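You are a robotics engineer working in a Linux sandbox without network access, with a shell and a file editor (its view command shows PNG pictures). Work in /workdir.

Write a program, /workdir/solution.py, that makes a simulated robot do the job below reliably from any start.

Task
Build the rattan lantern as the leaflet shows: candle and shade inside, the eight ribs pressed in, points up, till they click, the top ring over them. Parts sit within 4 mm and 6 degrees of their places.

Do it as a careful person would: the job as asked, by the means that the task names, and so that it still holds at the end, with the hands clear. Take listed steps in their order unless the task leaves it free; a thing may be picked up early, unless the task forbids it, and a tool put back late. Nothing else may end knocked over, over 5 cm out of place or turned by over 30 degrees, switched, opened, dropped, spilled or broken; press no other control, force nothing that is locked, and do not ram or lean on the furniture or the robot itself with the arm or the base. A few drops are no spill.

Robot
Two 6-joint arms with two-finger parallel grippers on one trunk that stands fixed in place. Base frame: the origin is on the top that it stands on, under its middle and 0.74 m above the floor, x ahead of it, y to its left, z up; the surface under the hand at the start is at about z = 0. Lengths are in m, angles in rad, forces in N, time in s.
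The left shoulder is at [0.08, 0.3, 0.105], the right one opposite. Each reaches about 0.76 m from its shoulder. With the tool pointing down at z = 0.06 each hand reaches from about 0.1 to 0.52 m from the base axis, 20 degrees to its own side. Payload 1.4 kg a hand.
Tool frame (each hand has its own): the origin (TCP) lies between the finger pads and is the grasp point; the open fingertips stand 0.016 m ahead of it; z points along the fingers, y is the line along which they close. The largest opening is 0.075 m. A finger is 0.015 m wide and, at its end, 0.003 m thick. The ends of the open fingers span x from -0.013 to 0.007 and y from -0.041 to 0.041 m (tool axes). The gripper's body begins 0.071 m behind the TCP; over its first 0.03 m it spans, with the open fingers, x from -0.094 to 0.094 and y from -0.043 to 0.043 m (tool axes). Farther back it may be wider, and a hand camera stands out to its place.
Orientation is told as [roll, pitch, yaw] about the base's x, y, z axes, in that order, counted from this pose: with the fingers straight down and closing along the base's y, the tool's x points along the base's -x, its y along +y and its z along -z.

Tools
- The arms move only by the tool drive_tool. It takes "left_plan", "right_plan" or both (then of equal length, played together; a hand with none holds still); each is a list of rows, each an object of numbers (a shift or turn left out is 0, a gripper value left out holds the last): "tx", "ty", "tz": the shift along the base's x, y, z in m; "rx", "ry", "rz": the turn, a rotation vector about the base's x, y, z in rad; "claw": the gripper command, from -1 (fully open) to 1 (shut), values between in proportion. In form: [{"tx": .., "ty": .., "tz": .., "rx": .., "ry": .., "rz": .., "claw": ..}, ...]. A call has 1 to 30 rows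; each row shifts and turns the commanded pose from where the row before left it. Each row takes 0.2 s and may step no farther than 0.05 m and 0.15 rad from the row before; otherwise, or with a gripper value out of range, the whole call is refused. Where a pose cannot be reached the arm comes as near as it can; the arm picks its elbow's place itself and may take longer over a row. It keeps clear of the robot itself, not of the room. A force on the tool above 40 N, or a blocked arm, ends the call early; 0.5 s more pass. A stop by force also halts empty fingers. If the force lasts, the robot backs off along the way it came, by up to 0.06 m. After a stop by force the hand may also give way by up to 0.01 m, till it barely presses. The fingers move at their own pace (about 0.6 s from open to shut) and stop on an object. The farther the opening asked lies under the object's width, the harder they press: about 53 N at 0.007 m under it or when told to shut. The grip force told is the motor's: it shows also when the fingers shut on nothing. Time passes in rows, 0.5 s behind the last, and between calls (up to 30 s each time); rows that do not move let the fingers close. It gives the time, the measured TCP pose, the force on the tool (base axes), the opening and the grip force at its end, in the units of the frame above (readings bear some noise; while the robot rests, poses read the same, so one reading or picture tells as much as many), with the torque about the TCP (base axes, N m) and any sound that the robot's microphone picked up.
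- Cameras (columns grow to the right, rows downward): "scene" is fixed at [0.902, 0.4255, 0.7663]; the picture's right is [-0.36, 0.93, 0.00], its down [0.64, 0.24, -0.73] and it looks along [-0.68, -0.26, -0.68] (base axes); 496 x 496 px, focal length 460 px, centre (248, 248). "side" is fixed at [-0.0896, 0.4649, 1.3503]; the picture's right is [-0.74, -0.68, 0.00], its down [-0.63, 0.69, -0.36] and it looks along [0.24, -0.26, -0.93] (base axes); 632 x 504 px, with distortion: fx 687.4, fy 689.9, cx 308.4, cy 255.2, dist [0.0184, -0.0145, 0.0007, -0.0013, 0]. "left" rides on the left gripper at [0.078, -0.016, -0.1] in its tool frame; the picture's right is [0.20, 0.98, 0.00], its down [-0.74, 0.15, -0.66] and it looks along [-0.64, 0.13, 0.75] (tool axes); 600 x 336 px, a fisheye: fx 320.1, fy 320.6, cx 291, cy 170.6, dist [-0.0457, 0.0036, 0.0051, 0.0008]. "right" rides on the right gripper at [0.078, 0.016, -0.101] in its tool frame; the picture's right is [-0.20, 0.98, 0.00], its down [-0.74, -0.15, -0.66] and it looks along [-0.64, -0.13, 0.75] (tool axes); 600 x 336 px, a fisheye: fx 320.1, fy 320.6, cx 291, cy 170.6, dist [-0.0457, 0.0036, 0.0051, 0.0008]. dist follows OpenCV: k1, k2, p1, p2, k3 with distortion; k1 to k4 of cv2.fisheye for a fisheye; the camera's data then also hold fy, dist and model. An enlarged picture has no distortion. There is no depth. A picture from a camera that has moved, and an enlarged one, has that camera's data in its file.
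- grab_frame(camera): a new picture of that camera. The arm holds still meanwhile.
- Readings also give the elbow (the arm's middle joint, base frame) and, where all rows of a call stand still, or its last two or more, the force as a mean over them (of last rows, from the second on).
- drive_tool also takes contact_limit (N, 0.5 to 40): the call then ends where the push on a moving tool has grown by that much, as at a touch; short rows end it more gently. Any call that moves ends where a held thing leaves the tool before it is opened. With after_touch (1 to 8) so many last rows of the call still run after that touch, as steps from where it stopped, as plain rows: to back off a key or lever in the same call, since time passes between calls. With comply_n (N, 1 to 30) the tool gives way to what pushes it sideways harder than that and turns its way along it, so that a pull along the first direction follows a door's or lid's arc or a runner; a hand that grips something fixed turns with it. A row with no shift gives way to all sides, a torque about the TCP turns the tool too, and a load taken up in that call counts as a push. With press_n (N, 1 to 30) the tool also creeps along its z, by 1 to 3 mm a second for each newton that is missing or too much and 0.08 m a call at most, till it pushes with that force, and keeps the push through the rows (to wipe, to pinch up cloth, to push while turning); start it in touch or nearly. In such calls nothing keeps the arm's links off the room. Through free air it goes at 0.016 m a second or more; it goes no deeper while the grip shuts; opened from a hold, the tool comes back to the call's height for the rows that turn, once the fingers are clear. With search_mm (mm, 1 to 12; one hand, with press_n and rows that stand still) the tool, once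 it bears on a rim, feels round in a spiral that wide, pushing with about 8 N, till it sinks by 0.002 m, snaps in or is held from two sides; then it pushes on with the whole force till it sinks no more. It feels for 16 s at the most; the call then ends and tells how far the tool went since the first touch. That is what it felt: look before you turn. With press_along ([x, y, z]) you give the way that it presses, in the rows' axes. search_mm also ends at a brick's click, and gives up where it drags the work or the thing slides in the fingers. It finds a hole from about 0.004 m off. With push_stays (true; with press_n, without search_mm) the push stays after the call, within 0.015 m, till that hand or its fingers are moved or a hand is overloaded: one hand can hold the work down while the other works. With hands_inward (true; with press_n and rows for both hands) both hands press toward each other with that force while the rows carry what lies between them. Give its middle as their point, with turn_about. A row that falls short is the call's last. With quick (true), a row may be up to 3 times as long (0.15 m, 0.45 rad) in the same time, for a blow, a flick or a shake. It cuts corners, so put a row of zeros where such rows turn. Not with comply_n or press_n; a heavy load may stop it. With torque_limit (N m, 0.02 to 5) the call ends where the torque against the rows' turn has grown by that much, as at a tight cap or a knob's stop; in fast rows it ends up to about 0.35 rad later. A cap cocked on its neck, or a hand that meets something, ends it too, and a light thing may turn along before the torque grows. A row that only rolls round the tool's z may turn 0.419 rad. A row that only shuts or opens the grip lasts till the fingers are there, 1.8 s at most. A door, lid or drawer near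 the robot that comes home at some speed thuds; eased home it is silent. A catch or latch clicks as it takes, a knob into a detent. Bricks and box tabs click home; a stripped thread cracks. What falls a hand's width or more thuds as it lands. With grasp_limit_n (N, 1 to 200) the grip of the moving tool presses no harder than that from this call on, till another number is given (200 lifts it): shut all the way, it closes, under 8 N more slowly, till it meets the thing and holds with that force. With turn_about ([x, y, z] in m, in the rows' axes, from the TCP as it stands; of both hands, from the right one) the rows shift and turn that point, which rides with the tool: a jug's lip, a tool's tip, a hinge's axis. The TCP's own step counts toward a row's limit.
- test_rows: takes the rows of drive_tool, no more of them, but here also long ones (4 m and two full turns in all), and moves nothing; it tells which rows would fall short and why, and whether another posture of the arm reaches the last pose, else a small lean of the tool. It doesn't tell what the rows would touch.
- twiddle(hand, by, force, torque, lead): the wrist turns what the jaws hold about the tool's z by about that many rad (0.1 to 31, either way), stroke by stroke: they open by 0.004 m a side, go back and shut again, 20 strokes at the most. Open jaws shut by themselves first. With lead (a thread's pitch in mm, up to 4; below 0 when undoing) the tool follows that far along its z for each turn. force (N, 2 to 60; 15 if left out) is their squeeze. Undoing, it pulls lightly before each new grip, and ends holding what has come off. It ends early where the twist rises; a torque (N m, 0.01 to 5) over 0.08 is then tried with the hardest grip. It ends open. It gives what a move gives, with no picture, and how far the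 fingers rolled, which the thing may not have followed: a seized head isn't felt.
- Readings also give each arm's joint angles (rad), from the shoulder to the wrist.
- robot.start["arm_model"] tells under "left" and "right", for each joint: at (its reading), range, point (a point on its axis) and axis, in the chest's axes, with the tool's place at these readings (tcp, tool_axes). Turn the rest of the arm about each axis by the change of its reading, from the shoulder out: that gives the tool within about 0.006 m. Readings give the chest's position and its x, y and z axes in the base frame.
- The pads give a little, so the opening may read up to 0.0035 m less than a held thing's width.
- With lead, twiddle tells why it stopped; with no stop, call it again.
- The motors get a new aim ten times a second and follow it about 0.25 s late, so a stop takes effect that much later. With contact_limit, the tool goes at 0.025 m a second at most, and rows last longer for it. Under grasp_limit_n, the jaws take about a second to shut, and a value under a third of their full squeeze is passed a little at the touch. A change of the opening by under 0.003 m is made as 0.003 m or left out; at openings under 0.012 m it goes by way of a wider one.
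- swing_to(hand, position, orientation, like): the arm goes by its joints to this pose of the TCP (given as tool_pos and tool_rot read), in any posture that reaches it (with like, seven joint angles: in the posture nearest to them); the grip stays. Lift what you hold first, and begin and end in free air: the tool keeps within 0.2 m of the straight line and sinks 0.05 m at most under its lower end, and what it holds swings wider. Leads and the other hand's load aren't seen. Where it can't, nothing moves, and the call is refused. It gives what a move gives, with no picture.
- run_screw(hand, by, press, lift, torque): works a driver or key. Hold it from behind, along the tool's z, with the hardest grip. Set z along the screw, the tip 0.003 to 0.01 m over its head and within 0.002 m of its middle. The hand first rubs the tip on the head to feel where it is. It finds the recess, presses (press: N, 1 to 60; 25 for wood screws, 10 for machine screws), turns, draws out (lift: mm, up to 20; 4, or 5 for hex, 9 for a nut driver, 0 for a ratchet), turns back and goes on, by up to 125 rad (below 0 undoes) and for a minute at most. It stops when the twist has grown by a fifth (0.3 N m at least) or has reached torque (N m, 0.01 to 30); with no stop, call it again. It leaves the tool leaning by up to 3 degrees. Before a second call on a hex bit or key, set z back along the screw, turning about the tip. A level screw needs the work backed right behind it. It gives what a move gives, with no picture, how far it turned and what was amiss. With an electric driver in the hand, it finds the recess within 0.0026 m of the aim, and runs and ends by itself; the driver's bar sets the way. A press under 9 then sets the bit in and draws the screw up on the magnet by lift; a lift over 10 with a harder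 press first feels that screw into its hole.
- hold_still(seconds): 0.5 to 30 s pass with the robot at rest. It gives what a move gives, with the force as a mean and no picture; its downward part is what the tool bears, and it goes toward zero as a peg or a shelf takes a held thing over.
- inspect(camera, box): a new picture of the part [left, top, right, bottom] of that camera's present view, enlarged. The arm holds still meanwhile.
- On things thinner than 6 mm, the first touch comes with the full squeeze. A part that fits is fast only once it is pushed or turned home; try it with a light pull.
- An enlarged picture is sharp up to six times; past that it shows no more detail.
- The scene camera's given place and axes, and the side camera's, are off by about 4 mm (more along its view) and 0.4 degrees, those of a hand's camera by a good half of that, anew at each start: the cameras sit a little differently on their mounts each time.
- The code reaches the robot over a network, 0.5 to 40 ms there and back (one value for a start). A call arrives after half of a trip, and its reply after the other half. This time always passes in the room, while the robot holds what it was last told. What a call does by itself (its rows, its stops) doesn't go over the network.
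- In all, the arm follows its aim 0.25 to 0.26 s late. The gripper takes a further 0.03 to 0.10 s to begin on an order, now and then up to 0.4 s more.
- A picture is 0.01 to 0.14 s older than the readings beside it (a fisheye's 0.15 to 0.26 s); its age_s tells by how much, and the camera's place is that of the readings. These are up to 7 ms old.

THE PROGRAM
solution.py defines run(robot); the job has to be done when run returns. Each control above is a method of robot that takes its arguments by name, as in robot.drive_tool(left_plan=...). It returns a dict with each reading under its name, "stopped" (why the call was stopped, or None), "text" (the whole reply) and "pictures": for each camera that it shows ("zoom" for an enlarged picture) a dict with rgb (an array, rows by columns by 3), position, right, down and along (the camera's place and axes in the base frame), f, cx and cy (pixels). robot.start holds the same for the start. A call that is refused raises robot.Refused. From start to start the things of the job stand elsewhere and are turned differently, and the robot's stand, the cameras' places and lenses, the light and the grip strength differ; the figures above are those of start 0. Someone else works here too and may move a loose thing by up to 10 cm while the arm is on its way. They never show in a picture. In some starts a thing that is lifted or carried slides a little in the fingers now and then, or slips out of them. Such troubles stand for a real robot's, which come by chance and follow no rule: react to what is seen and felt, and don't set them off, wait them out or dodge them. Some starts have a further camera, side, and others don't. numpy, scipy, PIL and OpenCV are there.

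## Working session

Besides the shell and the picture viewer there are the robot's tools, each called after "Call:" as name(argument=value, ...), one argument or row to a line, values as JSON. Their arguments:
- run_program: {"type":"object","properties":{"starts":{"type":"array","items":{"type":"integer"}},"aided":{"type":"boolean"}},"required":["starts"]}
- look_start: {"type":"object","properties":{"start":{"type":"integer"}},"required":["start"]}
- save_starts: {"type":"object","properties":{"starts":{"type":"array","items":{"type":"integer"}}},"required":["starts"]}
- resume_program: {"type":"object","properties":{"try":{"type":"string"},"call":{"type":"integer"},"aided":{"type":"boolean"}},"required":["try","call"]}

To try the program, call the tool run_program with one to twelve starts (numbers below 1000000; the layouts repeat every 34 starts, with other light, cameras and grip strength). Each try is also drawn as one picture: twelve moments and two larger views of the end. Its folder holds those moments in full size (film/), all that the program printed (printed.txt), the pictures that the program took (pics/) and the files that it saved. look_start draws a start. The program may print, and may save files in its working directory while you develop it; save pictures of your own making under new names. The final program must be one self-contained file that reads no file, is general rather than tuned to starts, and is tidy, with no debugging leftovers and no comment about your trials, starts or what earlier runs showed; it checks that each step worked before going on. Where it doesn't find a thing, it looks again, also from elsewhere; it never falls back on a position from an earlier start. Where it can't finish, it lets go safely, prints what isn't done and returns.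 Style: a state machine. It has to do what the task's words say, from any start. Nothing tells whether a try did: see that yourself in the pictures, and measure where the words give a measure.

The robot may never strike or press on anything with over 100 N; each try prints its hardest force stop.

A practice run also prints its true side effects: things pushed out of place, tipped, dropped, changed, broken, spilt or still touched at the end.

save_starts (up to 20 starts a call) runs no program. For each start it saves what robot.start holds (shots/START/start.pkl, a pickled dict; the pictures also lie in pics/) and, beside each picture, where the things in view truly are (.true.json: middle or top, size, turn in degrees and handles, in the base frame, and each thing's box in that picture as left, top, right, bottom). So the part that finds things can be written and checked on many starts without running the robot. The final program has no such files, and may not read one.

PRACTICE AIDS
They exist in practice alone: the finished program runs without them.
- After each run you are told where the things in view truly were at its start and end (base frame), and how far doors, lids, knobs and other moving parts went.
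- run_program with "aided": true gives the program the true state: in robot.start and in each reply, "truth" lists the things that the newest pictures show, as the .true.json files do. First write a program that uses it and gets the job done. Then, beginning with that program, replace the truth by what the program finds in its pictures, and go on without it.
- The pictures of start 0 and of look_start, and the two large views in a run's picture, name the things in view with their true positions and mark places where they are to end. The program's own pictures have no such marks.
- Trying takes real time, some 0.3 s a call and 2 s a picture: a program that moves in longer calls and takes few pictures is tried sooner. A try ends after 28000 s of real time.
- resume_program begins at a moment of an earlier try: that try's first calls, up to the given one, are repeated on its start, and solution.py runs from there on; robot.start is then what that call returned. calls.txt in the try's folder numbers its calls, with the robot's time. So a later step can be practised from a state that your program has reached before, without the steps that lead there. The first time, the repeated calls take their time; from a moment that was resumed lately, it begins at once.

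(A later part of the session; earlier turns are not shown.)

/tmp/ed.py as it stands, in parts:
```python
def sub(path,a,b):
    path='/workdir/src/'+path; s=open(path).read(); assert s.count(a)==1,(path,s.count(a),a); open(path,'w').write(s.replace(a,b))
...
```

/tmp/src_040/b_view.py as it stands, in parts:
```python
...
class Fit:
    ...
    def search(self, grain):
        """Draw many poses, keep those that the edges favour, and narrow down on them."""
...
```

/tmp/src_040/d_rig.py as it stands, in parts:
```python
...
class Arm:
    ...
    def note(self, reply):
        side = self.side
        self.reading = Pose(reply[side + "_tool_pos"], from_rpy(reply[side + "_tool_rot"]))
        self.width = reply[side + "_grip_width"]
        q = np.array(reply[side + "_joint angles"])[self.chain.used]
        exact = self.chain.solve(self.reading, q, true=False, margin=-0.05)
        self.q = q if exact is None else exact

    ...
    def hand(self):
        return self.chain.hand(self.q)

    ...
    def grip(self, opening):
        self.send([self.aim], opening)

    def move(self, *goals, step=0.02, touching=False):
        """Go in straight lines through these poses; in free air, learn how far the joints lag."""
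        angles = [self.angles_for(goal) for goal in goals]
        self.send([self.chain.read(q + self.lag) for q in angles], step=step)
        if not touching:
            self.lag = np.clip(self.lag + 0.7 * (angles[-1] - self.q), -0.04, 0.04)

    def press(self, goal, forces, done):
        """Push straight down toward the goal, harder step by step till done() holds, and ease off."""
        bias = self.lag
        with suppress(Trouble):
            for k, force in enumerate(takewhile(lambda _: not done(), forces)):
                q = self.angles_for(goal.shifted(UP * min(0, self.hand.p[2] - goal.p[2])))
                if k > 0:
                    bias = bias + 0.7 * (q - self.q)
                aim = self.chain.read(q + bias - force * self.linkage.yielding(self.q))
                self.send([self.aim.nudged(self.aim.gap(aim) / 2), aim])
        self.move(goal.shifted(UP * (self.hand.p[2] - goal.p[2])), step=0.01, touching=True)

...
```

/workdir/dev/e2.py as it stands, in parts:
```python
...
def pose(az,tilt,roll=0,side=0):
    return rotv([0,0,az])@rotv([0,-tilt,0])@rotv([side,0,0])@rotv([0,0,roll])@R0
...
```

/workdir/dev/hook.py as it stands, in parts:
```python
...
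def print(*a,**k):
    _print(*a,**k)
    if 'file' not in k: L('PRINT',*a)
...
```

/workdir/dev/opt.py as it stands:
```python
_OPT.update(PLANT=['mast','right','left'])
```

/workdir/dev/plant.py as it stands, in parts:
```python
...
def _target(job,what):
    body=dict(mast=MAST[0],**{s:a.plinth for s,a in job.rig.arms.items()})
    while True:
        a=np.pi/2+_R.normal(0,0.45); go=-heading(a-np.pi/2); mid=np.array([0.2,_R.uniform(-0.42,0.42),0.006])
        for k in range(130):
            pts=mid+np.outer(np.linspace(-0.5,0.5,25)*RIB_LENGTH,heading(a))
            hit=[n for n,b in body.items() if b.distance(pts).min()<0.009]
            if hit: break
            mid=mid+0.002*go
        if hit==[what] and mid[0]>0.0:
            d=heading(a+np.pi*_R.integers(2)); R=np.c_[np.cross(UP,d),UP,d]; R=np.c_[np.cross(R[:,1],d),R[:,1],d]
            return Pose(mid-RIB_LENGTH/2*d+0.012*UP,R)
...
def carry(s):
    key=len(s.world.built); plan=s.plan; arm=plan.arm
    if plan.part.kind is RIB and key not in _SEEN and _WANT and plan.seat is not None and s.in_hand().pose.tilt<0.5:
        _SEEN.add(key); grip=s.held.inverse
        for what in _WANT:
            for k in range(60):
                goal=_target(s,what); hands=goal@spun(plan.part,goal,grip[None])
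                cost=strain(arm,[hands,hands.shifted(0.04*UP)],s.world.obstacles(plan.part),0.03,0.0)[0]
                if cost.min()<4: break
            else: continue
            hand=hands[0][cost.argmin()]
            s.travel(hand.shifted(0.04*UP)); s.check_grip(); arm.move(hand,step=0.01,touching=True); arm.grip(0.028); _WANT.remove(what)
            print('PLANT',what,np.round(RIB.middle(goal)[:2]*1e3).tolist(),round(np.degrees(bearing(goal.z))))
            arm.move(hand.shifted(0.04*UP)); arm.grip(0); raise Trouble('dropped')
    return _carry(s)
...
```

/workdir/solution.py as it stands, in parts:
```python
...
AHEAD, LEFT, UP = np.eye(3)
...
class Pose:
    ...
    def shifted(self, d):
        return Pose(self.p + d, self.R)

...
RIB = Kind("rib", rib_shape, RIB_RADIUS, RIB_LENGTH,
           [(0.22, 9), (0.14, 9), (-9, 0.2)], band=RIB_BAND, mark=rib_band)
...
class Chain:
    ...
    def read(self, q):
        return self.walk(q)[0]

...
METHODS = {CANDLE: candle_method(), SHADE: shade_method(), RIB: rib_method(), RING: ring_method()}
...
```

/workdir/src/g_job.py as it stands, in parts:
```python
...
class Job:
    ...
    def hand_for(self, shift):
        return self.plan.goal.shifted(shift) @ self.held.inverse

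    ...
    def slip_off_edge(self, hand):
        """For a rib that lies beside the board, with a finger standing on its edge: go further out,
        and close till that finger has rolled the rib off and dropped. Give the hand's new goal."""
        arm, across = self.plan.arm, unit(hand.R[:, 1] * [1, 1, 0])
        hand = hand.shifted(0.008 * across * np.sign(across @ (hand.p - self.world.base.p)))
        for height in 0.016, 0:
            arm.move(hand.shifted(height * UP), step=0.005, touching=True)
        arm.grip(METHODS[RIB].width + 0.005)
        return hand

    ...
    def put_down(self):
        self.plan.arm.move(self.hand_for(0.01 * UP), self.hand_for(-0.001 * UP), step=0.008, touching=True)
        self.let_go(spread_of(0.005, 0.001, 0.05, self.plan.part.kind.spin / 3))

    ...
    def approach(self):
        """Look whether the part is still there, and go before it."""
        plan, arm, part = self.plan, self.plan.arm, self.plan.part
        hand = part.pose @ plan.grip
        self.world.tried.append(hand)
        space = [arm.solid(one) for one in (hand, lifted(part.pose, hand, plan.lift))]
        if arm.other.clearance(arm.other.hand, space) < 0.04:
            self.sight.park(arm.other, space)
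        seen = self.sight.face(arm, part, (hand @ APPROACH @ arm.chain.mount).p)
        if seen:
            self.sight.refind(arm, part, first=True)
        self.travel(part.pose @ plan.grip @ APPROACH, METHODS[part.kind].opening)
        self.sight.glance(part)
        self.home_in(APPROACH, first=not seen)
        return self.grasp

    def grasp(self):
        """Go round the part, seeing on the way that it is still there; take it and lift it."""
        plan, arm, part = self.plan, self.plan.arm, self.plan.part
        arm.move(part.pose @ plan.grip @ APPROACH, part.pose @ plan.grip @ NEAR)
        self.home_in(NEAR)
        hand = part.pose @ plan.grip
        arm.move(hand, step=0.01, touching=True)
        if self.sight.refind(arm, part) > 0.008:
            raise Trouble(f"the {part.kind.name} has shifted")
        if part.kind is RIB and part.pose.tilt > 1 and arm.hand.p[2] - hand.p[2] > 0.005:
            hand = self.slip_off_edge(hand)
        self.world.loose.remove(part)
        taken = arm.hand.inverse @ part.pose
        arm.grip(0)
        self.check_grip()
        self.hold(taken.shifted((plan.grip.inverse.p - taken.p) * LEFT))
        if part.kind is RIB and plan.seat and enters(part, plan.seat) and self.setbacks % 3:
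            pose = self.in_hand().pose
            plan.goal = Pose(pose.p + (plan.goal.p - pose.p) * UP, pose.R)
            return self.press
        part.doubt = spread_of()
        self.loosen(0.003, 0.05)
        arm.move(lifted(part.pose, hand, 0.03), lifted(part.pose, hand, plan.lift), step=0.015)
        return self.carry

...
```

```bash
cd /workdir && grep -l "passed its limit" runs/03[0-9]*/log.txt runs/040*/log.txt | wc -l; python - <<'EOF'
import re,glob,numpy as np
free=[];low=[]
for f in glob.glob('runs/047_*/log.txt')+glob.glob('runs/034_*/log.txt'):
    st='';n=0;ly=False
    for l in open(f):
        if 'STATE' in l: st=l.split('STATE')[1].split()[0]; n=0
        if ' plan c' in l: ly=False
        m=re.search(r'f\d+ rib .* tilt \[(.*?), (.*?)\]',l)
        if m and st=='approach': ly=np.hypot(*map(float,m.groups()))>45
        m=re.search(r'mv . err \[(.*?)\].*F \[(.*?)\]',l)
        if m and st=='grasp' and ly:
            n+=1; e,F=(np.array(eval(g)) for g in m.groups())
            if n==1: free.append(F[2])
            if n==2: low.append((e[2],F[2]))
print('free Fz',len(free),np.percentile(free,[0,5,50,95,100]))
print('at the rib (z err, Fz):',sorted([(float(a),float(b)) for a,b in low],key=lambda x:x[1])[::2])
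EOF
awk '/c1[0-9][0-9][0-9]\]/' runs/047_start5100/log.txt | grep -E "plan c|t short|mv . err|PRINT" | sed -E 's/ +/ /g; s/lag \[[^]]*\]//; s/goal.*seat/seat/' | cut -c1-190 | sed -n 8,30p
```

```text
0
free Fz 66 [-1.9   -0.4    0.4    1.175  1.6  ]
at the rib (z err, Fz): [(0.6, -0.7), (0.8, 0.2), (0.7, 0.3), (1.1, 0.4), (2.0, 1.7), (3.3, 2.4), (2.0, 2.4), (0.6, 2.7), (1.5, 3.0), (1.2, 3.8), (3.0, 4.2), (2.0, 4.3), (4.4, 4.4), (3.2, 4.7), (1.8, 5.2), (3.8, 9.1), (1.5, 9.9), (2.8, 13.6), (2.8, 16.0), (3.1, 17.6), (5.6, 18.4), (6.1, 23.4), (5.2, 31.6)]
[1651 c1050] PRINT grasp: a move is out of the left arm's reach
[1653 c1053] mv l err [-0.4, -1.3, -1.7]  F [-0.5, -0.4, -1.1] 
[1689 c1082] plan c9.5 right part [120.5, -354.8, 8.4] lean 80 lift 0.05 seat True q [69.0, -2.0, 136.0, -34.0, 109.0, 3.0]
[1701 c1091] mv r err [1.5, -3.4, 3.3]  F [0.3, -0.5, 0.7] 
[1702 c1093] !! t short right hand would fall short: row 3, 4 (row 3: the arm would meet the robot's body; short by 0.009 m and 0.0 rad; no clear posture reaches the last pose from here; it 
[1702 c1093] PRINT grasp: a move is out of the right arm's reach
[1704 c1096] mv r err [0.7, 1.6, 0.5]  F [-0.3, 0.2, 0.4] 
[1735 c1125] plan c11.8 left part [119.7, -358.7, 8.8] lean 50 lift 0.12 seat False q [-52.0, -3.0, 136.0, 25.0, 55.0, -66.0]
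[1747 c1136] mv l err [0.6, -0.6, -3.0]  F [-0.4, 1.0, 0.3] 
[1748 c1138] !! t short left hand would fall short: row 2, 3 (row 2: the arm would meet the robot's body; short by 0.005 m and 0.0 rad; no clear posture reaches the last pose from here)
[1748 c1138] PRINT grasp: a move is out of the left arm's reach
[1750 c1141] mv l err [-0.1, 0.3, -1.5]  F [-0.3, 1.7, -1.3] 
[1782 c1170] plan c11.0 right part [120.9, -354.0, 8.8] lean 80 lift 0.05 seat True q [69.0, -2.0, 136.0, -34.0, 109.0, 3.0]
[1793 c1181] mv r err [1.9, -3.0, 4.4]  F [-0.2, 0.3, 0.7] 
[1795 c1183] !! t short right hand would fall short: row 3, 4 (row 3: the arm would meet the robot's body; short by 0.005 m and 0.0 rad; no clear posture reaches the last pose from here; it 
[1795 c1183] PRINT grasp: a move is out of the right arm's reach
[1797 c1186] mv r err [0.9, 2.2, 0.6]  F [-1.0, 0.5, -1.1] 
[1831 c1215] plan c13.3 right part [119.7, -358.2, 9.7] lean 70 lift 0.05 seat False q [84.0, 22.0, 107.0, 45.0, 111.0, -82.0]
[1841 c1224] mv r err [0.4, -3.8, 3.6]  F [-0.1, 0.9, 0.3] 
[1843 c1226] !! t short right hand would fall short: row 4 (row 4: the arm would meet the robot's body; short by 0.008 m and 0.0 rad; no clear posture reaches the last pose from here; it doe
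[1843 c1226] PRINT grasp: a move is out of the right arm's reach
[1844 c1229] mv r err [1.2, 2.3, 0.9]  F [-0.2, -0.7, -2.3] 
[1873 c1256] plan c14.3 left part [119.0, -359.1, 10.1] lean 50 lift 0.12 seat False q [-52.0, -15.0, 146.0, 19.0, 61.0, -53.0]
```

```bash
cd /workdir && python - <<'EOF'
exec(open('/tmp/ed.py').read())
sub('d_rig.py','''        self.width = reply[side + "_grip_width"]
''','''        self.width, self.push = reply[side + "_grip_width"], reply[side + "_force"][2]
''')
sub('d_rig.py','''    def press(self, goal, forces, done):''','''    def settle(self, goal):
        """Come down on the goal in short steps, till the floor is felt or the goal is just passed."""
        free, over = self.push, min(self.hand.p[2] - goal.p[2], 0.01)
        for height in takewhile(lambda _: self.push < free + 5, np.arange(over, -0.003, -0.002)):
            self.move(goal.shifted(height * UP), step=0.01, touching=True)

    def press(self, goal, forces, done):''')
sub('g_job.py','''        for height in 0.016, 0:
            arm.move(hand.shifted(height * UP), step=0.005, touching=True)
        arm.grip(METHODS[RIB].width + 0.005)
''','''        arm.move(hand.shifted(0.016 * UP), step=0.005, touching=True)
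        arm.settle(hand)
        arm.grip(METHODS[RIB].width + 0.005)
        arm.settle(hand)
''')
sub('g_job.py','''        self.plan.arm.move(self.hand_for(0.01 * UP), self.hand_for(-0.001 * UP), step=0.008, touching=True)
''','''        self.plan.arm.settle(self.hand_for(0))
''')
sub('g_job.py','''        hand = part.pose @ plan.grip
        arm.move(hand, step=0.01, touching=True)
''','''        hand, flat = part.pose @ plan.grip, part.kind is RIB and part.pose.tilt > 1
        if flat:
            arm.settle(hand)
        else:
            arm.move(hand, step=0.01, touching=True)
''')
sub('g_job.py','''        if part.kind is RIB and part.pose.tilt > 1 and arm.hand.p[2] - hand.p[2] > 0.005:''','''        if flat and arm.hand.p[2] - hand.p[2] > 0.005:''')
EOF
sed -i 's/np.round(RIB.middle(goal)\[:2\]\*1e3).tolist(),round(np.degrees(bearing(goal.z))))/np.round(RIB.middle(goal)[:2]*1e3).tolist())/; s/if hit==\[what\] and mid\[0\]>0.0:/if hit==[what] and mid[0]>0.0 and mid[1]>-0.3:/' dev/plant.py
echo "_OPT.update(DROP=dict(candle=0.3,shade=0.3,rib=0.35,ring=0.4),LIFT=0.1,PLANT=['mast'])" > dev/opt.py
python - <<'EOF'
s=open('/workdir/dev/plant.py').read().replace('_R=','_R2=').replace('_R.','_R2.'); open('/workdir/dev/plant.py','w').write(s)
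EOF
./build.sh dev/hook.py dev/plant.py dev/drop.py && awk 'length>109' src/*.py | wc -l && python -c "import ast;ast.parse(open('solution.py').read())"; rm -rf /tmp/src_048; cp -r src /tmp/src_048
grep -E "plan c|PRINT|mv . err|edge" runs/047_start5110/log.txt | sed -E 's/ +/ /g; s/lag \[[^]]*\]//; s/goal.*seat/seat/' | grep -A4 -B6 "fell short" | cut -c1-150; grep -h "left None\|right None" runs/047_start5110/log.txt | grep -i reach | cut -c1-100,400-700
```

```text
0
[1158 c729] mv l err [1.6, -0.9, 0.5]  F [-1.5, 1.3, -2.2] 
[1159 c731] mv r err [0.6, -1.6, 0.6]  F [-0.4, -0.7, -1.0] 
[1214 c761] plan c3.4 left part [124.9, 240.5, 6.3] lean 65 lift 0.05 seat True q [63.0, -46.0, 145.0, 29.0, 137.0, 29.0]
[1226 c770] mv l err [0.8, -3.0, -1.6]  F [1.3, 0.9, 0.2] 
[1230 c773] mv l err [0.2, -5.2, 4.6]  F [0.3, 7.3, 11.7] 
[1233 c775] PRINT grasp: the rib is not in the fingers
[1234 c776] PRINT recover: the left arm fell short
[1235 c779] mv l err [5.8, 10.9, -7.9]  F [-0.1, 0.4, -0.9] 
[1319 c800] plan c4.1 right part [57.0, 49.8, 6.4] lean 50 lift 0.12 seat False q [61.0, 20.0, 108.0, 26.0, 123.0, 57.0]
[1336 c811] mv r err [1.2, -0.1, 2.3]  F [0.1, -0.6, 0.7] 
[1339 c814] mv r err [-0.0, -1.1, 0.5]  F [-0.3, -1.2, 0.4] 
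```

Call:
run_program(
  starts=[5100,5104,5110,5107,5124,5131,3401,3408,3419,3429],
)

```text
start 5100: the program ran to its end; ended at 1402 s after 1259 calls; force stops 1, the hardest at 46 N; side effects: none; picture: runs/048_start5100/film.png
truly, at the start (base frame, m): battery candle middle [0.251, 0.382, 0.047], turned -117.0 degrees; woven shade middle [0.229, 0.511, 0.062], turned 80.0 degrees; top ring middle [0.395, 0.345, 0.017], turned -90.0 degrees; cane rib middle [0.285, -0.04, 0.084], turned -90.0 degrees; cane rib middle [0.285, -0.095, 0.084], turned -90.0 degrees; cane rib middle [0.285, -0.15, 0.084], turned -90.0 degrees; cane rib middle [0.285, -0.205, 0.084], turned -90.0 degrees; cane rib middle [0.37, -0.04, 0.084], turned -90.0 degrees; cane rib middle [0.37, -0.095, 0.084], turned -90.0 degrees; cane rib middle [0.37, -0.15, 0.084], turned -90.0 degrees; cane rib middle [0.37, -0.205, 0.084], turned -90.0 degrees; lantern base middle [0.32, 0.15, 0.024], turned -90.0 degrees; lantern work board middle [0.34, 0.15, 0.018], turned -90.0 degrees; leaflet middle [0.626, 0.228, 0.133], turned -88.0 degrees; teal work t-shirt middle [0.466, 0.698, 0.046], its own corners (two of the hem, then the upper outer ends) [[0.509, 0.797, 0.002], [0.49, 0.765, 0.002], [0.426, 0.795, 0.031], [0.44, 0.794, 0.004]], the middle of its top edge [0.445, 0.64, 0.079], 12% lying open
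truly, at the end (base frame, m): battery candle middle [0.322, 0.149, 0.069], turned -136.0 degrees; woven shade middle [0.321, 0.149, 0.084], turned 0.0 degrees; top ring middle [0.321, 0.15, 0.144], turned -135.0 degrees; cane rib middle [0.378, 0.15, 0.092], turned -30.0 degrees; cane rib middle [0.281, 0.109, 0.092], turned -119.0 degrees; cane rib middle [0.281, 0.189, 0.092], turned -5.0 degrees; cane rib middle [0.361, 0.109, 0.092], turned -46.0 degrees; cane rib middle [0.264, 0.149, 0.092], turned 154.0 degrees; cane rib middle [0.361, 0.19, 0.092], turned -71.0 degrees; cane rib middle [0.321, 0.093, 0.092], turned 128.0 degrees; cane rib middle [0.321, 0.207, 0.092], turned -13.0 degrees; lantern base middle [0.321, 0.15, 0.024], turned -90.0 degrees; lantern work board middle [0.341, 0.15, 0.018], turned -90.0 degrees; teal work t-shirt middle [0.466, 0.698, 0.046], its own corners (two of the hem, then the upper outer ends) [[0.509, 0.797, 0.002], [0.49, 0.765, 0.002], [0.426, 0.795, 0.031], [0.44, 0.794, 0.004]], the middle of its top edge [0.445, 0.64, 0.079], 12% lying open
DROP candle grasp 5 10 [-72.0, 232.0, 56.0]
grasp: dropped
DROP shade carry 14 19 [-43.0, 332.0, 138.0]
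carry: dropped
carry: the right arm stopped in row 4 (right hand): the force on the tool passed its limit at 46 N (the readings are from after the stop); the commanded pose is now the measured one
DROP rib carry 19 30 [-191.0, -61.0, 100.0]
carry: dropped
DROP rib carry 13 27 [-228.0, -88.0, 103.0]
carry: dropped
DROP rib carry 5 10 [28.0, -153.0, 88.0]
carry: dropped
The rib is laid down, to be taken anew.
The rib is laid down, to be taken anew.
grasp: the rib is not where it was seen
The rib is laid down, to be taken anew.
All parts are in their places; 8 of 8 ribs were heard to click.
1688 s, 1259 calls

start 5104: the program ran to its end; ended at 1877 s after 1608 calls; force stops 0; side effects: none; picture: runs/048_start5104/film.png
truly, at the start (base frame, m): battery candle middle [0.223, 0.351, 0.047], turned 127.0 degrees; woven shade middle [0.23, 0.499, 0.062], turned 135.0 degrees; top ring middle [0.395, 0.345, 0.017], turned -90.0 degrees; cane rib middle [0.285, -0.04, 0.084], turned -90.0 degrees; cane rib middle [0.285, -0.095, 0.084], turned -90.0 degrees; cane rib middle [0.285, -0.15, 0.084], turned -90.0 degrees; cane rib middle [0.285, -0.205, 0.084], turned -90.0 degrees; cane rib middle [0.37, -0.04, 0.084], turned -90.0 degrees; cane rib middle [0.37, -0.095, 0.084], turned -90.0 degrees; cane rib middle [0.37, -0.15, 0.084], turned -90.0 degrees; cane rib middle [0.37, -0.205, 0.084], turned -90.0 degrees; lantern base middle [0.32, 0.15, 0.024], turned -90.0 degrees; leaflet middle [0.626, 0.242, 0.133], turned -86.0 degrees; lantern work board middle [0.34, 0.15, 0.018], turned -90.0 degrees; teal work t-shirt middle [0.466, 0.698, 0.046], its own corners (two of the hem, then the upper outer ends) [[0.509, 0.797, 0.002],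 [0.49, 0.765, 0.002], [0.426, 0.795, 0.031], [0.44, 0.794, 0.004]], the middle of its top edge [0.445, 0.64, 0.079], 12% lying open; small brown carton front bottom flap middle [0.141, 0.35, -0.219], turned to 0.0 degrees (shut 90.0, open 0.0)
truly, at the end (base frame, m): battery candle middle [0.323, 0.15, 0.069], turned 48.0 degrees; woven shade middle [0.323, 0.151, 0.084], turned 59.0 degrees; top ring middle [0.322, 0.151, 0.144], turned -90.0 degrees; cane rib middle [0.281, 0.11, 0.092], turned 174.0 degrees; cane rib middle [0.282, 0.191, 0.092], turned -54.0 degrees; cane rib middle [0.265, 0.151, 0.092], turned -12.0 degrees; cane rib middle [0.362, 0.11, 0.092], turned -50.0 degrees; cane rib middle [0.379, 0.15, 0.092], turned -35.0 degrees; cane rib middle [0.322, 0.207, 0.092], turned -42.0 degrees; cane rib middle [0.362, 0.19, 0.092], turned -73.0 degrees; cane rib middle [0.321, 0.093, 0.092], turned -54.0 degrees; lantern base middle [0.322, 0.15, 0.024], turned -90.0 degrees; lantern work board middle [0.34, 0.15, 0.018], turned -90.0 degrees; teal work t-shirt middle [0.466, 0.698, 0.046], its own corners (two of the hem, then the upper outer ends) [[0.509, 0.797, 0.002], [0.49, 0.765, 0.002], [0.426, 0.795, 0.031], [0.44, 0.794, 0.004]], the middle of its top edge [0.445, 0.64, 0.079], 12% lying open
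truly, parts that move: small brown carton front bottom flap turns from 90 (shut) to 0 (open) degrees: 0 at the start, 0 to 0 on the way, 0 at the end
DROP rib carry 21 30 [-149.0, -116.0, 144.0]
carry: dropped
grasp: the right arm stopped in row 5 (right hand): the held thing left the tool; the commanded pose is now the measured one
PLANT mast [76.0, -24.0]
carry: dropped
DROP rib carry 6 11 [42.0, -92.0, 80.0]
carry: dropped
approach: the rib is not where it was seen
DROP rib carry 23 25 [-87.0, -31.0, 56.0]
carry: dropped
The rib is laid down, to be taken anew.
choose: no arm can take the rib as it seems to lie
DROP rib carry 16 21 [-74.0, 75.0, 141.0]
carry: dropped
DROP rib carry 5 13 [-53.0, -120.0, 103.0]
carry: dropped
The rib is laid down, to be taken anew.
DROP ring grasp 5 8 [79.0, 194.0, 71.0]
grasp: dropped
All parts are in their places; 8 of 8 ribs were heard to click.
2026 s, 1608 calls

start 5110: the program ran to its end; ended at 608 s after 400 calls; force stops 0; side effects: none; picture: runs/048_start5110/film.png
truly, at the start (base frame, m): battery candle middle [0.364, 0.501, 0.047], turned 145.0 degrees; woven shade middle [0.215, 0.464, 0.062], turned -81.0 degrees; top ring middle [0.393, 0.373, 0.017], turned 86.0 degrees; cane rib middle [0.285, -0.04, 0.084], turned -90.0 degrees; cane rib middle [0.285, -0.095, 0.084], turned -90.0 degrees; cane rib middle [0.285, -0.15, 0.084], turned -90.0 degrees; cane rib middle [0.285, -0.205, 0.084], turned -90.0 degrees; cane rib middle [0.37, -0.04, 0.084], turned -90.0 degrees; cane rib middle [0.37, -0.095, 0.084], turned -90.0 degrees; cane rib middle [0.37, -0.15, 0.084], turned -90.0 degrees; cane rib middle [0.37, -0.205, 0.084], turned -90.0 degrees; lantern base middle [0.32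, 0.15, 0.024], turned -90.0 degrees; leaflet middle [0.605, 0.198, 0.133], turned -89.0 degrees; lantern work board middle [0.34, 0.15, 0.018], turned -90.0 degrees; teal work t-shirt middle [0.466, 0.698, 0.046], its own corners (two of the hem, then the upper outer ends) [[0.509, 0.797, 0.002], [0.49, 0.765, 0.002], [0.426, 0.795, 0.031], [0.44, 0.794, 0.004]], the middle of its top edge [0.445, 0.64, 0.079], 12% lying open; tape gun board middle [0.275, -0.05, -0.216], turned -90.0 degrees
truly, at the end (base frame, m): battery candle middle [0.321, 0.15, 0.069], turned 75.0 degrees; woven shade middle [0.232, 0.29, 0.055], turned -85.0 degrees; top ring middle [0.394, 0.379, 0.017], turned 87.0 degrees; cane rib middle [0.285, -0.04, 0.084], turned -90.0 degrees; cane rib middle [0.285, -0.095, 0.084], turned -90.0 degrees; cane rib middle [0.285, -0.15, 0.084], turned -90.0 degrees; cane rib middle [0.285, -0.205, 0.084], turned -90.0 degrees; cane rib middle [0.37, -0.04, 0.084], turned -90.0 degrees; cane rib middle [0.37, -0.095, 0.084], turned -90.0 degrees; cane rib middle [0.37, -0.15, 0.084], turned -90.0 degrees; cane rib middle [0.37, -0.205, 0.084], turned -90.0 degrees; lantern base middle [0.32, 0.15, 0.024], turned -90.0 degrees; lantern work board middle [0.34, 0.15, 0.018], turned -90.0 degrees; teal work t-shirt middle [0.466, 0.698, 0.046], its own corners (two of the hem, then the upper outer ends) [[0.509, 0.797, 0.002], [0.49, 0.765, 0.002], [0.426, 0.795, 0.031], [0.44, 0.794, 0.004]], the middle of its top edge [0.445, 0.64, 0.079], 12% lying open
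DROP shade carry 10 18 [39.0, 183.0, 186.0]
carry: dropped
lay_aside: a move is out of the right arm's reach
The shade is laid down, to be taken anew.
approach: the shade is not where it was seen
choose: no arm can take the shade as it seems to lie
choose: no arm can take the shade as it seems to lie
choose: no arm can take the shade as it seems to lie
choose: no arm can take the shade as it seems to lie
choose: no arm can take the shade as it seems to lie
choose: no arm can take the shade as it seems to lie
choose: no arm can take the shade as it seems to lie
choose: no arm can take the shade as it seems to lie
Not done: shade, rib, rib, rib, rib, rib, rib, rib, rib, ring
923 s, 400 calls

start 5107: the program ran to its end; ended at 1299 s after 1206 calls; force stops 0; side effects: none; picture: runs/048_start5107/film.png
truly, at the start (base frame, m): battery candle middle [0.275, 0.301, 0.047], turned -179.0 degrees; woven shade middle [0.248, 0.534, 0.062], turned 172.0 degrees; top ring middle [0.395, 0.345, 0.017], turned -90.0 degrees; cane rib middle [0.285, -0.04, 0.084], turned -90.0 degrees; cane rib middle [0.285, -0.095, 0.084], turned -90.0 degrees; cane rib middle [0.285, -0.15, 0.084], turned -90.0 degrees; cane rib middle [0.285, -0.205, 0.084], turned -90.0 degrees; cane rib middle [0.37, -0.04, 0.084], turned -90.0 degrees; cane rib middle [0.37, -0.095, 0.084], turned -90.0 degrees; cane rib middle [0.37, -0.15, 0.084], turned -90.0 degrees; cane rib middle [0.37, -0.205, 0.084], turned -90.0 degrees; lantern base middle [0.32, 0.15, 0.024], turned -90.0 degrees; lantern work board middle [0.34, 0.15, 0.018], turned -90.0 degrees; leaflet middle [0.617, 0.166, 0.133], turned -93.0 degrees; teal work t-shirt middle [0.466, 0.698, 0.046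], its own corners (two of the hem, then the upper outer ends) [[0.509, 0.797, 0.002], [0.49, 0.765, 0.002], [0.426, 0.795, 0.031], [0.44, 0.794, 0.004]], the middle of its top edge [0.445, 0.64, 0.079], 12% lying open
truly, at the end (base frame, m): battery candle middle [0.322, 0.151, 0.069], turned -169.0 degrees; woven shade middle [0.323, 0.152, 0.084], turned 90.0 degrees; top ring middle [0.321, 0.151, 0.144], turned -89.0 degrees; cane rib middle [0.378, 0.152, 0.092], turned -31.0 degrees; cane rib middle [0.28, 0.19, 0.092], turned -28.0 degrees; cane rib middle [0.36, 0.192, 0.092], turned -58.0 degrees; cane rib middle [0.362, 0.111, 0.092], turned -54.0 degrees; cane rib middle [0.323, 0.094, 0.092], turned 159.0 degrees; cane rib middle [0.32, 0.208, 0.092], turned -40.0 degrees; cane rib middle [0.282, 0.109, 0.092], turned -149.0 degrees; cane rib middle [0.264, 0.149, 0.092], turned -41.0 degrees; lantern base middle [0.321, 0.151, 0.024], turned -89.0 degrees; lantern work board middle [0.34, 0.15, 0.018], turned -90.0 degrees; teal work t-shirt middle [0.466, 0.698, 0.046], its own corners (two of the hem, then the upper outer ends) [[0.509, 0.797, 0.002], [0.49, 0.765, 0.002], [0.426, 0.795, 0.031], [0.44, 0.794, 0.004]], the middle of its top edge [0.445, 0.64, 0.079], 12% lying open
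DROP candle grasp 3 8 [-42.0, 155.0, 45.0]
grasp: dropped
DROP rib grasp 7 10 [50.0, -353.0, 80.0]
grasp: dropped
PLANT mast [46.0, -37.0]
carry: dropped
DROP rib carry 6 13 [104.0, -76.0, 108.0]
carry: dropped
DROP rib carry 20 28 [68.0, -173.0, 141.0]
carry: dropped
The rib is laid down, to be taken anew.
The rib is laid down, to be taken anew.
grasp: the left arm stopped in row 5 (left hand): the held thing left the tool; the commanded pose is now the measured one
All parts are in their places; 8 of 8 ribs were heard to click.
1607 s, 1206 calls

start 5124: the program ran to its end; ended at 1450 s after 1291 calls; force stops 0; side effects: none; picture: runs/048_start5124/film.png
truly, at the start (base frame, m): battery candle middle [0.242, 0.373, 0.047], turned -61.0 degrees; woven shade middle [0.303, 0.509, 0.062], turned 8.0 degrees; top ring middle [0.395, 0.345, 0.017], turned -90.0 degrees; cane rib middle [0.285, -0.04, 0.084], turned -90.0 degrees; cane rib middle [0.285, -0.095, 0.084], turned -90.0 degrees; cane rib middle [0.285, -0.15, 0.084], turned -90.0 degrees; cane rib middle [0.285, -0.205, 0.084], turned -90.0 degrees; cane rib middle [0.37, -0.04, 0.084], turned -90.0 degrees; cane rib middle [0.37, -0.095, 0.084], turned -90.0 degrees; cane rib middle [0.37, -0.15, 0.084], turned -90.0 degrees; cane rib middle [0.37, -0.205, 0.084], turned -90.0 degrees; lantern base middle [0.32, 0.15, 0.024], turned -90.0 degrees; leaflet middle [0.611, 0.203, 0.133], turned -87.0 degrees; lantern work board middle [0.34, 0.15, 0.018], turned -90.0 degrees; teal work t-shirt middle [0.466, 0.698, 0.046], its own corners (two of the hem, then the upper outer ends) [[0.509, 0.797, 0.002], [0.49, 0.765, 0.002], [0.426, 0.795, 0.031], [0.44, 0.794, 0.004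]], the middle of its top edge [0.445, 0.64, 0.079], 12% lying open
truly, at the end (base frame, m): battery candle middle [0.322, 0.151, 0.069], turned -136.0 degrees; woven shade middle [0.32, 0.152, 0.084], turned -45.0 degrees; top ring middle [0.321, 0.151, 0.144], turned -90.0 degrees; cane rib middle [0.322, 0.093, 0.092], turned -149.0 degrees; cane rib middle [0.378, 0.151, 0.092], turned -29.0 degrees; cane rib middle [0.281, 0.11, 0.092], turned -62.0 degrees; cane rib middle [0.361, 0.11, 0.093], turned -61.0 degrees; cane rib middle [0.28, 0.19, 0.092], turned -21.0 degrees; cane rib middle [0.361, 0.191, 0.092], turned -72.0 degrees; cane rib middle [0.321, 0.207, 0.092], turned -20.0 degrees; cane rib middle [0.264, 0.15, 0.092], turned -19.0 degrees; lantern base middle [0.321, 0.15, 0.024], turned -90.0 degrees; lantern work board middle [0.34, 0.15, 0.018], turned -90.0 degrees; teal work t-shirt middle [0.466, 0.698, 0.046], its own corners (two of the hem, then the upper outer ends) [[0.509, 0.797, 0.002], [0.49, 0.765, 0.002], [0.426, 0.795, 0.031], [0.44, 0.794, 0.004]], the middle of its top edge [0.445, 0.64, 0.079], 12% lying open
DROP candle carry 4 14 [-40.0, 180.0, 102.0]
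carry: dropped
DROP rib carry 15 30 [-118.0, -156.0, 125.0]
carry: dropped
DROP rib carry 18 30 [-95.0, -82.0, 223.0]
carry: dropped
DROP rib carry 21 26 [-285.0, -216.0, 62.0]
carry: dropped
carry: the right arm finds no way back
carry: the right arm finds no way back
carry: the right arm finds no way back
The rib is laid down, to be taken anew.
DROP rib carry 28 30 [23.0, -95.0, 88.0]
carry: dropped
grasp: the rib is not where it was seen
The rib is laid down, to be taken anew.
All parts are in their places; 7 of 8 ribs were heard to click.
1788 s, 1291 calls

start 5131: the program ran to its end; ended at 1376 s after 1269 calls; force stops 0; side effects: none; picture: runs/048_start5131/film.png
truly, at the start (base frame, m): battery candle middle [0.225, 0.347, 0.047], turned -136.0 degrees; woven shade middle [0.27, 0.504, 0.062], turned 17.0 degrees; top ring middle [0.412, 0.334, 0.017], turned -90.0 degrees; cane rib middle [0.285, -0.04, 0.084], turned -90.0 degrees; cane rib middle [0.285, -0.095, 0.084], turned -90.0 degrees; cane rib middle [0.285, -0.15, 0.084], turned -90.0 degrees; cane rib middle [0.285, -0.205, 0.084], turned -90.0 degrees; cane rib middle [0.37, -0.04, 0.084], turned -90.0 degrees; cane rib middle [0.37, -0.095, 0.084], turned -90.0 degrees; cane rib middle [0.37, -0.15, 0.084], turned -90.0 degrees; cane rib middle [0.37, -0.205, 0.084], turned -90.0 degrees; lantern base middle [0.32, 0.15, 0.024], turned -90.0 degrees; lantern work board middle [0.34, 0.15, 0.018], turned -90.0 degrees; leaflet middle [0.62, 0.1, 0.133], turned -87.0 degrees; teal work t-shirt middle [0.466, 0.698, 0.046], its own corners (two of the hem, then the upper outer ends) [[0.509, 0.797, 0.002], [0.49, 0.765, 0.002], [0.426, 0.795, 0.031], [0.44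, 0.794, 0.004]], the middle of its top edge [0.445, 0.64, 0.079], 12% lying open
truly, at the end (base frame, m): battery candle middle [0.323, 0.15, 0.069], turned 145.0 degrees; woven shade middle [0.323, 0.151, 0.084], turned -63.0 degrees; top ring middle [0.322, 0.15, 0.144], turned -135.0 degrees; cane rib middle [0.265, 0.15, 0.092], turned -2.0 degrees; cane rib middle [0.281, 0.19, 0.092], turned -38.0 degrees; cane rib middle [0.321, 0.207, 0.092], turned -15.0 degrees; cane rib middle [0.362, 0.11, 0.092], turned -57.0 degrees; cane rib middle [0.379, 0.151, 0.092], turned -38.0 degrees; cane rib middle [0.282, 0.11, 0.092], turned 46.0 degrees; cane rib middle [0.362, 0.191, 0.092], turned -70.0 degrees; cane rib middle [0.322, 0.093, 0.092], turned 126.0 degrees; lantern base middle [0.322, 0.15, 0.024], turned -89.0 degrees; lantern work board middle [0.34, 0.15, 0.018], turned -90.0 degrees; teal work t-shirt middle [0.466, 0.698, 0.046], its own corners (two of the hem, then the upper outer ends) [[0.509, 0.797, 0.002], [0.49, 0.765, 0.002], [0.426, 0.795, 0.031], [0.44, 0.794, 0.004]], the middle of its top edge [0.445, 0.64, 0.079], 12% lying open
DROP shade grasp 3 8 [-50.0, 360.0, 45.0]
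grasp: dropped
PLANT mast [84.0, -29.0]
carry: dropped
DROP rib carry 25 30 [-4.0, 124.0, 269.0]
carry: dropped
DROP rib carry 9 11 [70.0, -24.0, 56.0]
carry: dropped
DROP rib carry 16 29 [-201.0, -113.0, 76.0]
carry: dropped
The rib is laid down, to be taken anew.
DROP rib carry 8 27 [-191.0, -189.0, 78.0]
carry: dropped
The rib is laid down, to be taken anew.
The rib is laid down, to be taken anew.
All parts are in their places; 8 of 8 ribs were heard to click.
1684 s, 1269 calls

start 3401: the program ran to its end; ended at 1148 s after 1045 calls; force stops 0; side effects: none; picture: runs/048_start3401/film.png
truly, at the start (base frame, m): battery candle middle [0.138, 0.184, 0.022], turned -89.0 degrees; woven shade middle [0.244, 0.495, 0.062], turned 10.0 degrees; top ring middle [0.395, 0.345, 0.017], turned -90.0 degrees; cane rib middle [0.285, -0.04, 0.084], turned -90.0 degrees; cane rib middle [0.285, -0.095, 0.084], turned -90.0 degrees; cane rib middle [0.285, -0.15, 0.084], turned -90.0 degrees; cane rib middle [0.285, -0.205, 0.084], turned -90.0 degrees; cane rib middle [0.37, -0.04, 0.084], turned -90.0 degrees; cane rib middle [0.37, -0.095, 0.084], turned -90.0 degrees; cane rib middle [0.37, -0.15, 0.084], turned -90.0 degrees; cane rib middle [0.37, -0.205, 0.084], turned -90.0 degrees; lantern base middle [0.32, 0.15, 0.024], turned -90.0 degrees; lantern work board middle [0.34, 0.15, 0.018], turned -90.0 degrees; leaflet middle [0.595, 0.138, 0.133], turned -90.0 degrees; teal work t-shirt middle [0.466, 0.698, 0.046], its own corners (two of the hem, then the upper outer ends) [[0.509, 0.797, 0.002], [0.49, 0.765, 0.002], [0.426, 0.795, 0.031], [0.44, 0.794, 0.004]], the middle of its top edge [0.445, 0.64, 0.079], 12% lying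 open
truly, at the end (base frame, m): battery candle middle [0.323, 0.15, 0.069], turned -29.0 degrees; woven shade middle [0.323, 0.152, 0.084], turned -77.0 degrees; top ring middle [0.322, 0.151, 0.144], turned -90.0 degrees; cane rib middle [0.379, 0.15, 0.092], turned -31.0 degrees; cane rib middle [0.362, 0.11, 0.092], turned -71.0 degrees; cane rib middle [0.282, 0.11, 0.092], turned -67.0 degrees; cane rib middle [0.265, 0.15, 0.092], turned -156.0 degrees; cane rib middle [0.322, 0.207, 0.092], turned -18.0 degrees; cane rib middle [0.282, 0.19, 0.092], turned -22.0 degrees; cane rib middle [0.362, 0.19, 0.092], turned -54.0 degrees; cane rib middle [0.322, 0.093, 0.092], turned 78.0 degrees; lantern base middle [0.322, 0.15, 0.024], turned -90.0 degrees; lantern work board middle [0.34, 0.15, 0.018], turned -90.0 degrees; teal work t-shirt middle [0.466, 0.698, 0.046], its own corners (two of the hem, then the upper outer ends) [[0.509, 0.797, 0.002], [0.49, 0.765, 0.002], [0.426, 0.795, 0.031], [0.44, 0.794, 0.004]], the middle of its top edge [0.445, 0.64, 0.079], 12% lying open
DROP candle carry 7 8 [-55.0, -97.0, 76.0]
carry: dropped
DROP shade grasp 10 10 [-77.0, 350.0, 121.0]
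grasp: dropped
PLANT mast [71.0, -2.0]
carry: dropped
DROP rib carry 4 13 [-51.0, -260.0, 130.0]
carry: dropped
The rib is laid down, to be taken anew.
grasp: the left arm stopped in row 5 (left hand): the held thing left the tool; the commanded pose is now the measured one
All parts are in their places; 8 of 8 ribs were heard to click.
1541 s, 1045 calls

start 3408: the program ran to its end; ended at 1379 s after 1190 calls; force stops 0; side effects: none; picture: runs/048_start3408/film.png
truly, at the start (base frame, m): battery candle middle [0.133, 0.441, 0.022], turned 89.0 degrees; woven shade middle [0.31, 0.485, 0.062], turned -90.0 degrees; top ring middle [0.368, 0.326, 0.017], turned 171.0 degrees; cane rib middle [0.285, -0.04, 0.084], turned -90.0 degrees; cane rib middle [0.285, -0.095, 0.084], turned -90.0 degrees; cane rib middle [0.285, -0.15, 0.084], turned -90.0 degrees; cane rib middle [0.285, -0.205, 0.084], turned -90.0 degrees; cane rib middle [0.37, -0.04, 0.084], turned -90.0 degrees; cane rib middle [0.37, -0.095, 0.084], turned -90.0 degrees; cane rib middle [0.37, -0.15, 0.084], turned -90.0 degrees; cane rib middle [0.37, -0.205, 0.084], turned -90.0 degrees; lantern base middle [0.32, 0.15, 0.024], turned -90.0 degrees; lantern work board middle [0.34, 0.15, 0.018], turned -90.0 degrees; leaflet middle [0.613, 0.094, 0.133], turned -92.0 degrees; teal work t-shirt middle [0.466, 0.698, 0.046], its own corners (two of the hem, then the upper outer ends) [[0.509, 0.797, 0.002], [0.49, 0.765, 0.002], [0.426, 0.795, 0.031], [0.44, 0.794, 0.004]], the middle of its top edge [0.445, 0.64, 0.079], 12% lying open
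truly, at the end (base frame, m): battery candle middle [0.323, 0.151, 0.069], turned -114.0 degrees; woven shade middle [0.322, 0.152, 0.084], turned -154.0 degrees; top ring middle [0.322, 0.151, 0.144], turned 134.0 degrees; cane rib middle [0.362, 0.109, 0.092], turned -116.0 degrees; cane rib middle [0.282, 0.191, 0.092], turned -37.0 degrees; cane rib middle [0.322, 0.093, 0.092], turned 11.0 degrees; cane rib middle [0.379, 0.15, 0.092], turned -17.0 degrees; cane rib middle [0.363, 0.19, 0.092], turned -121.0 degrees; cane rib middle [0.323, 0.207, 0.092], turned -16.0 degrees; cane rib middle [0.265, 0.151, 0.092], turned -103.0 degrees; cane rib middle [0.281, 0.11, 0.092], turned -140.0 degrees; lantern base middle [0.322, 0.15, 0.024], turned -91.0 degrees; lantern work board middle [0.34, 0.15, 0.018], turned -90.0 degrees; teal work t-shirt middle [0.466, 0.698, 0.046], its own corners (two of the hem, then the upper outer ends) [[0.509, 0.797, 0.002], [0.49, 0.765, 0.002], [0.426, 0.795, 0.031], [0.44, 0.794, 0.004]], the middle of its top edge [0.445, 0.64, 0.079], 12% lying open
The candle is laid down, to be taken anew.
DROP rib carry 16 29 [-149.0, -138.0, 192.0]
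carry: dropped
carry: the right arm stopped in row 7 (right hand): the held thing left the tool; the commanded pose is now the measured one
PLANT mast [82.0, -21.0]
carry: dropped
approach: the rib is not where it was seen
The rib is laid down, to be taken anew.
All parts are in their places; 8 of 8 ribs were heard to click.
1689 s, 1190 calls

start 3419: the program ran to its end; ended at 1442 s after 1149 calls; force stops 0; side effects: none; picture: runs/048_start3419/film.png
truly, at the start (base frame, m): battery candle middle [0.238, 0.347, 0.047], turned -76.0 degrees; woven shade middle [0.244, 0.466, 0.062], turned 71.0 degrees; top ring middle [0.395, 0.295, 0.017], turned -90.0 degrees; cane rib middle [0.285, -0.09, 0.084], turned -90.0 degrees; cane rib middle [0.285, -0.145, 0.084], turned -90.0 degrees; cane rib middle [0.285, -0.2, 0.084], turned -90.0 degrees; cane rib middle [0.281, -0.261, 0.084], turned -87.0 degrees; cane rib middle [0.37, -0.09, 0.084], turned -90.0 degrees; cane rib middle [0.37, -0.145, 0.084], turned -90.0 degrees; cane rib middle [0.37, -0.2, 0.084], turned -90.0 degrees; cane rib middle [0.37, -0.255, 0.084], turned -90.0 degrees; lantern base middle [0.32, 0.1, 0.024], turned -90.0 degrees; lantern work board middle [0.34, 0.1, 0.018], turned -90.0 degrees; leaflet middle [0.604, 0.084, 0.133], turned -92.0 degrees; teal work t-shirt middle [0.466, 0.648, 0.046], its own corners (two of the hem, then the upper outer ends) [[0.509, 0.747, 0.002], [0.49, 0.715, 0.002], [0.426, 0.745, 0.031], [0.44, 0.744, 0.004]], the middle of its top edge [0.445, 0.59, 0.079], 12% lying open
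truly, at the end (base frame, m): battery candle middle [0.321, 0.1, 0.069], turned -166.0 degrees; woven shade middle [0.321, 0.098, 0.084], turned -22.0 degrees; top ring middle [0.395, 0.295, 0.017], turned -90.0 degrees; cane rib middle [0.28, 0.14, 0.092], turned -10.0 degrees; cane rib middle [0.322, 0.043, 0.092], turned 158.0 degrees; cane rib middle [0.378, 0.1, 0.092], turned -17.0 degrees; cane rib middle [0.362, 0.06, 0.092], turned -44.0 degrees; cane rib middle [0.111, 0.045, 0.006], turned 46.0 degrees; cane rib middle [0.361, 0.14, 0.092], turned -54.0 degrees; cane rib middle [0.382, 0.005, 0.015], turned -91.0 degrees; cane rib middle [0.32, 0.157, 0.092], turned 27.0 degrees; lantern base middle [0.321, 0.1, 0.024], turned -89.0 degrees; lantern work board middle [0.34, 0.1, 0.018], turned -90.0 degrees
DROP rib carry 25 30 [-145.0, -23.0, 170.0]
carry: dropped
approach: the rib is not where it was seen
DROP rib grasp 8 10 [49.0, -298.0, 94.0]
grasp: dropped
DROP rib carry 15 30 [-143.0, -17.0, 167.0]
carry: dropped
DROP rib carry 9 30 [-129.0, -110.0, 96.0]
carry: dropped
DROP rib carry 12 27 [-203.0, -202.0, 123.0]
carry: dropped
DROP rib carry 13 15 [-20.0, -87.0, 42.0]
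carry: dropped
grasp: a move is out of the left arm's reach
grasp: a move is out of the left arm's reach
recover: the left arm finds no way back
recover: a move is out of the left arm's reach
recover: a move is out of the left arm's reach
recover: a move is out of the left arm's reach
recover: a move is out of the left arm's reach
recover: the left arm finds no way back
recover: the left arm finds no way back
recover: the left arm finds no way back
recover: a move is out of the left arm's reach
recover: the left arm finds no way back
Not done: rib, rib, ring
1817 s, 1149 calls

start 3429: the program ran to its end; ended at 1039 s after 902 calls; force stops 1, the hardest at 43 N; side effects: none; picture: runs/048_start3429/film.png
truly, at the start (base frame, m): battery candle middle [0.165, 0.227, 0.042], turned -140.0 degrees; woven shade middle [0.207, 0.362, 0.062], turned -121.0 degrees; top ring middle [0.394, 0.29, 0.017], turned -178.0 degrees; cane rib middle [0.285, -0.14, 0.084], turned -90.0 degrees; cane rib middle [0.285, -0.195, 0.084], turned -90.0 degrees; cane rib middle [0.279, -0.257, 0.083], turned -34.0 degrees; cane rib middle [0.292, -0.312, 0.083], turned -102.0 degrees; cane rib middle [0.37, -0.14, 0.084], turned -90.0 degrees; cane rib middle [0.37, -0.195, 0.084], turned -90.0 degrees; cane rib middle [0.37, -0.25, 0.084], turned -90.0 degrees; cane rib middle [0.37, -0.305, 0.084], turned -90.0 degrees; lantern base middle [0.32, 0.05, 0.024], turned -90.0 degrees; teal work t-shirt middle [0.466, 0.598, 0.046], its own corners (two of the hem, then the upper outer ends) [[0.509, 0.697, 0.002], [0.49, 0.665, 0.002], [0.426, 0.695, 0.031], [0.44, 0.694, 0.004]], the middle of its top edge [0.445, 0.54, 0.079], 12% lying open; lantern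 work board middle [0.34, 0.05, 0.018], turned -90.0 degrees; leaflet middle [0.603, -0.007, 0.133], turned -92.0 degrees
truly, at the end (base frame, m): battery candle middle [0.322, 0.049, 0.069], turned -73.0 degrees; woven shade middle [0.323, 0.05, 0.084], turned 148.0 degrees; top ring middle [0.394, 0.29, 0.017], turned -178.0 degrees; cane rib middle [0.378, 0.05, 0.092], turned -178.0 degrees; cane rib middle [0.281, 0.089, 0.092], turned -54.0 degrees; cane rib middle [0.301, 0.003, 0.096], turned -15.0 degrees; cane rib middle [0.264, 0.049, 0.092], turned -64.0 degrees; cane rib middle [0.362, 0.009, 0.092], turned -77.0 degrees; cane rib middle [0.361, 0.09, 0.092], turned -60.0 degrees; cane rib middle [0.321, 0.106, 0.092], turned -10.0 degrees; cane rib middle [0.077, -0.001, 0.006], turned -139.0 degrees; teal work t-shirt middle [0.466, 0.598, 0.046], its own corners (two of the hem, then the upper outer ends) [[0.509, 0.697, 0.002], [0.49, 0.665, 0.002], [0.426, 0.695, 0.031], [0.44, 0.694, 0.004]], the middle of its top edge [0.445, 0.54, 0.079], 12% lying open; lantern base middle [0.321, 0.049, 0.024], turned -89.0 degrees
DROP candle carry 7 10 [-34.0, 49.0, 65.0]
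carry: dropped
DROP rib carry 8 28 [-141.0, -67.0, 77.0]
carry: dropped
PLANT mast [68.0, 10.0]
carry: dropped
release: the left arm did not arrive
recover: the left arm did not arrive
recover: the left arm did not arrive
recover: the left arm did not arrive
recover: the left arm did not arrive
recover: the left arm did not arrive
recover: the left arm did not arrive
recover: the left arm did not arrive
recover: the left arm did not arrive
recover: the left arm did not arrive
recover: the left arm did not arrive
recover: the left arm did not arrive
Not done: rib, rib, ring
1392 s, 902 calls
```

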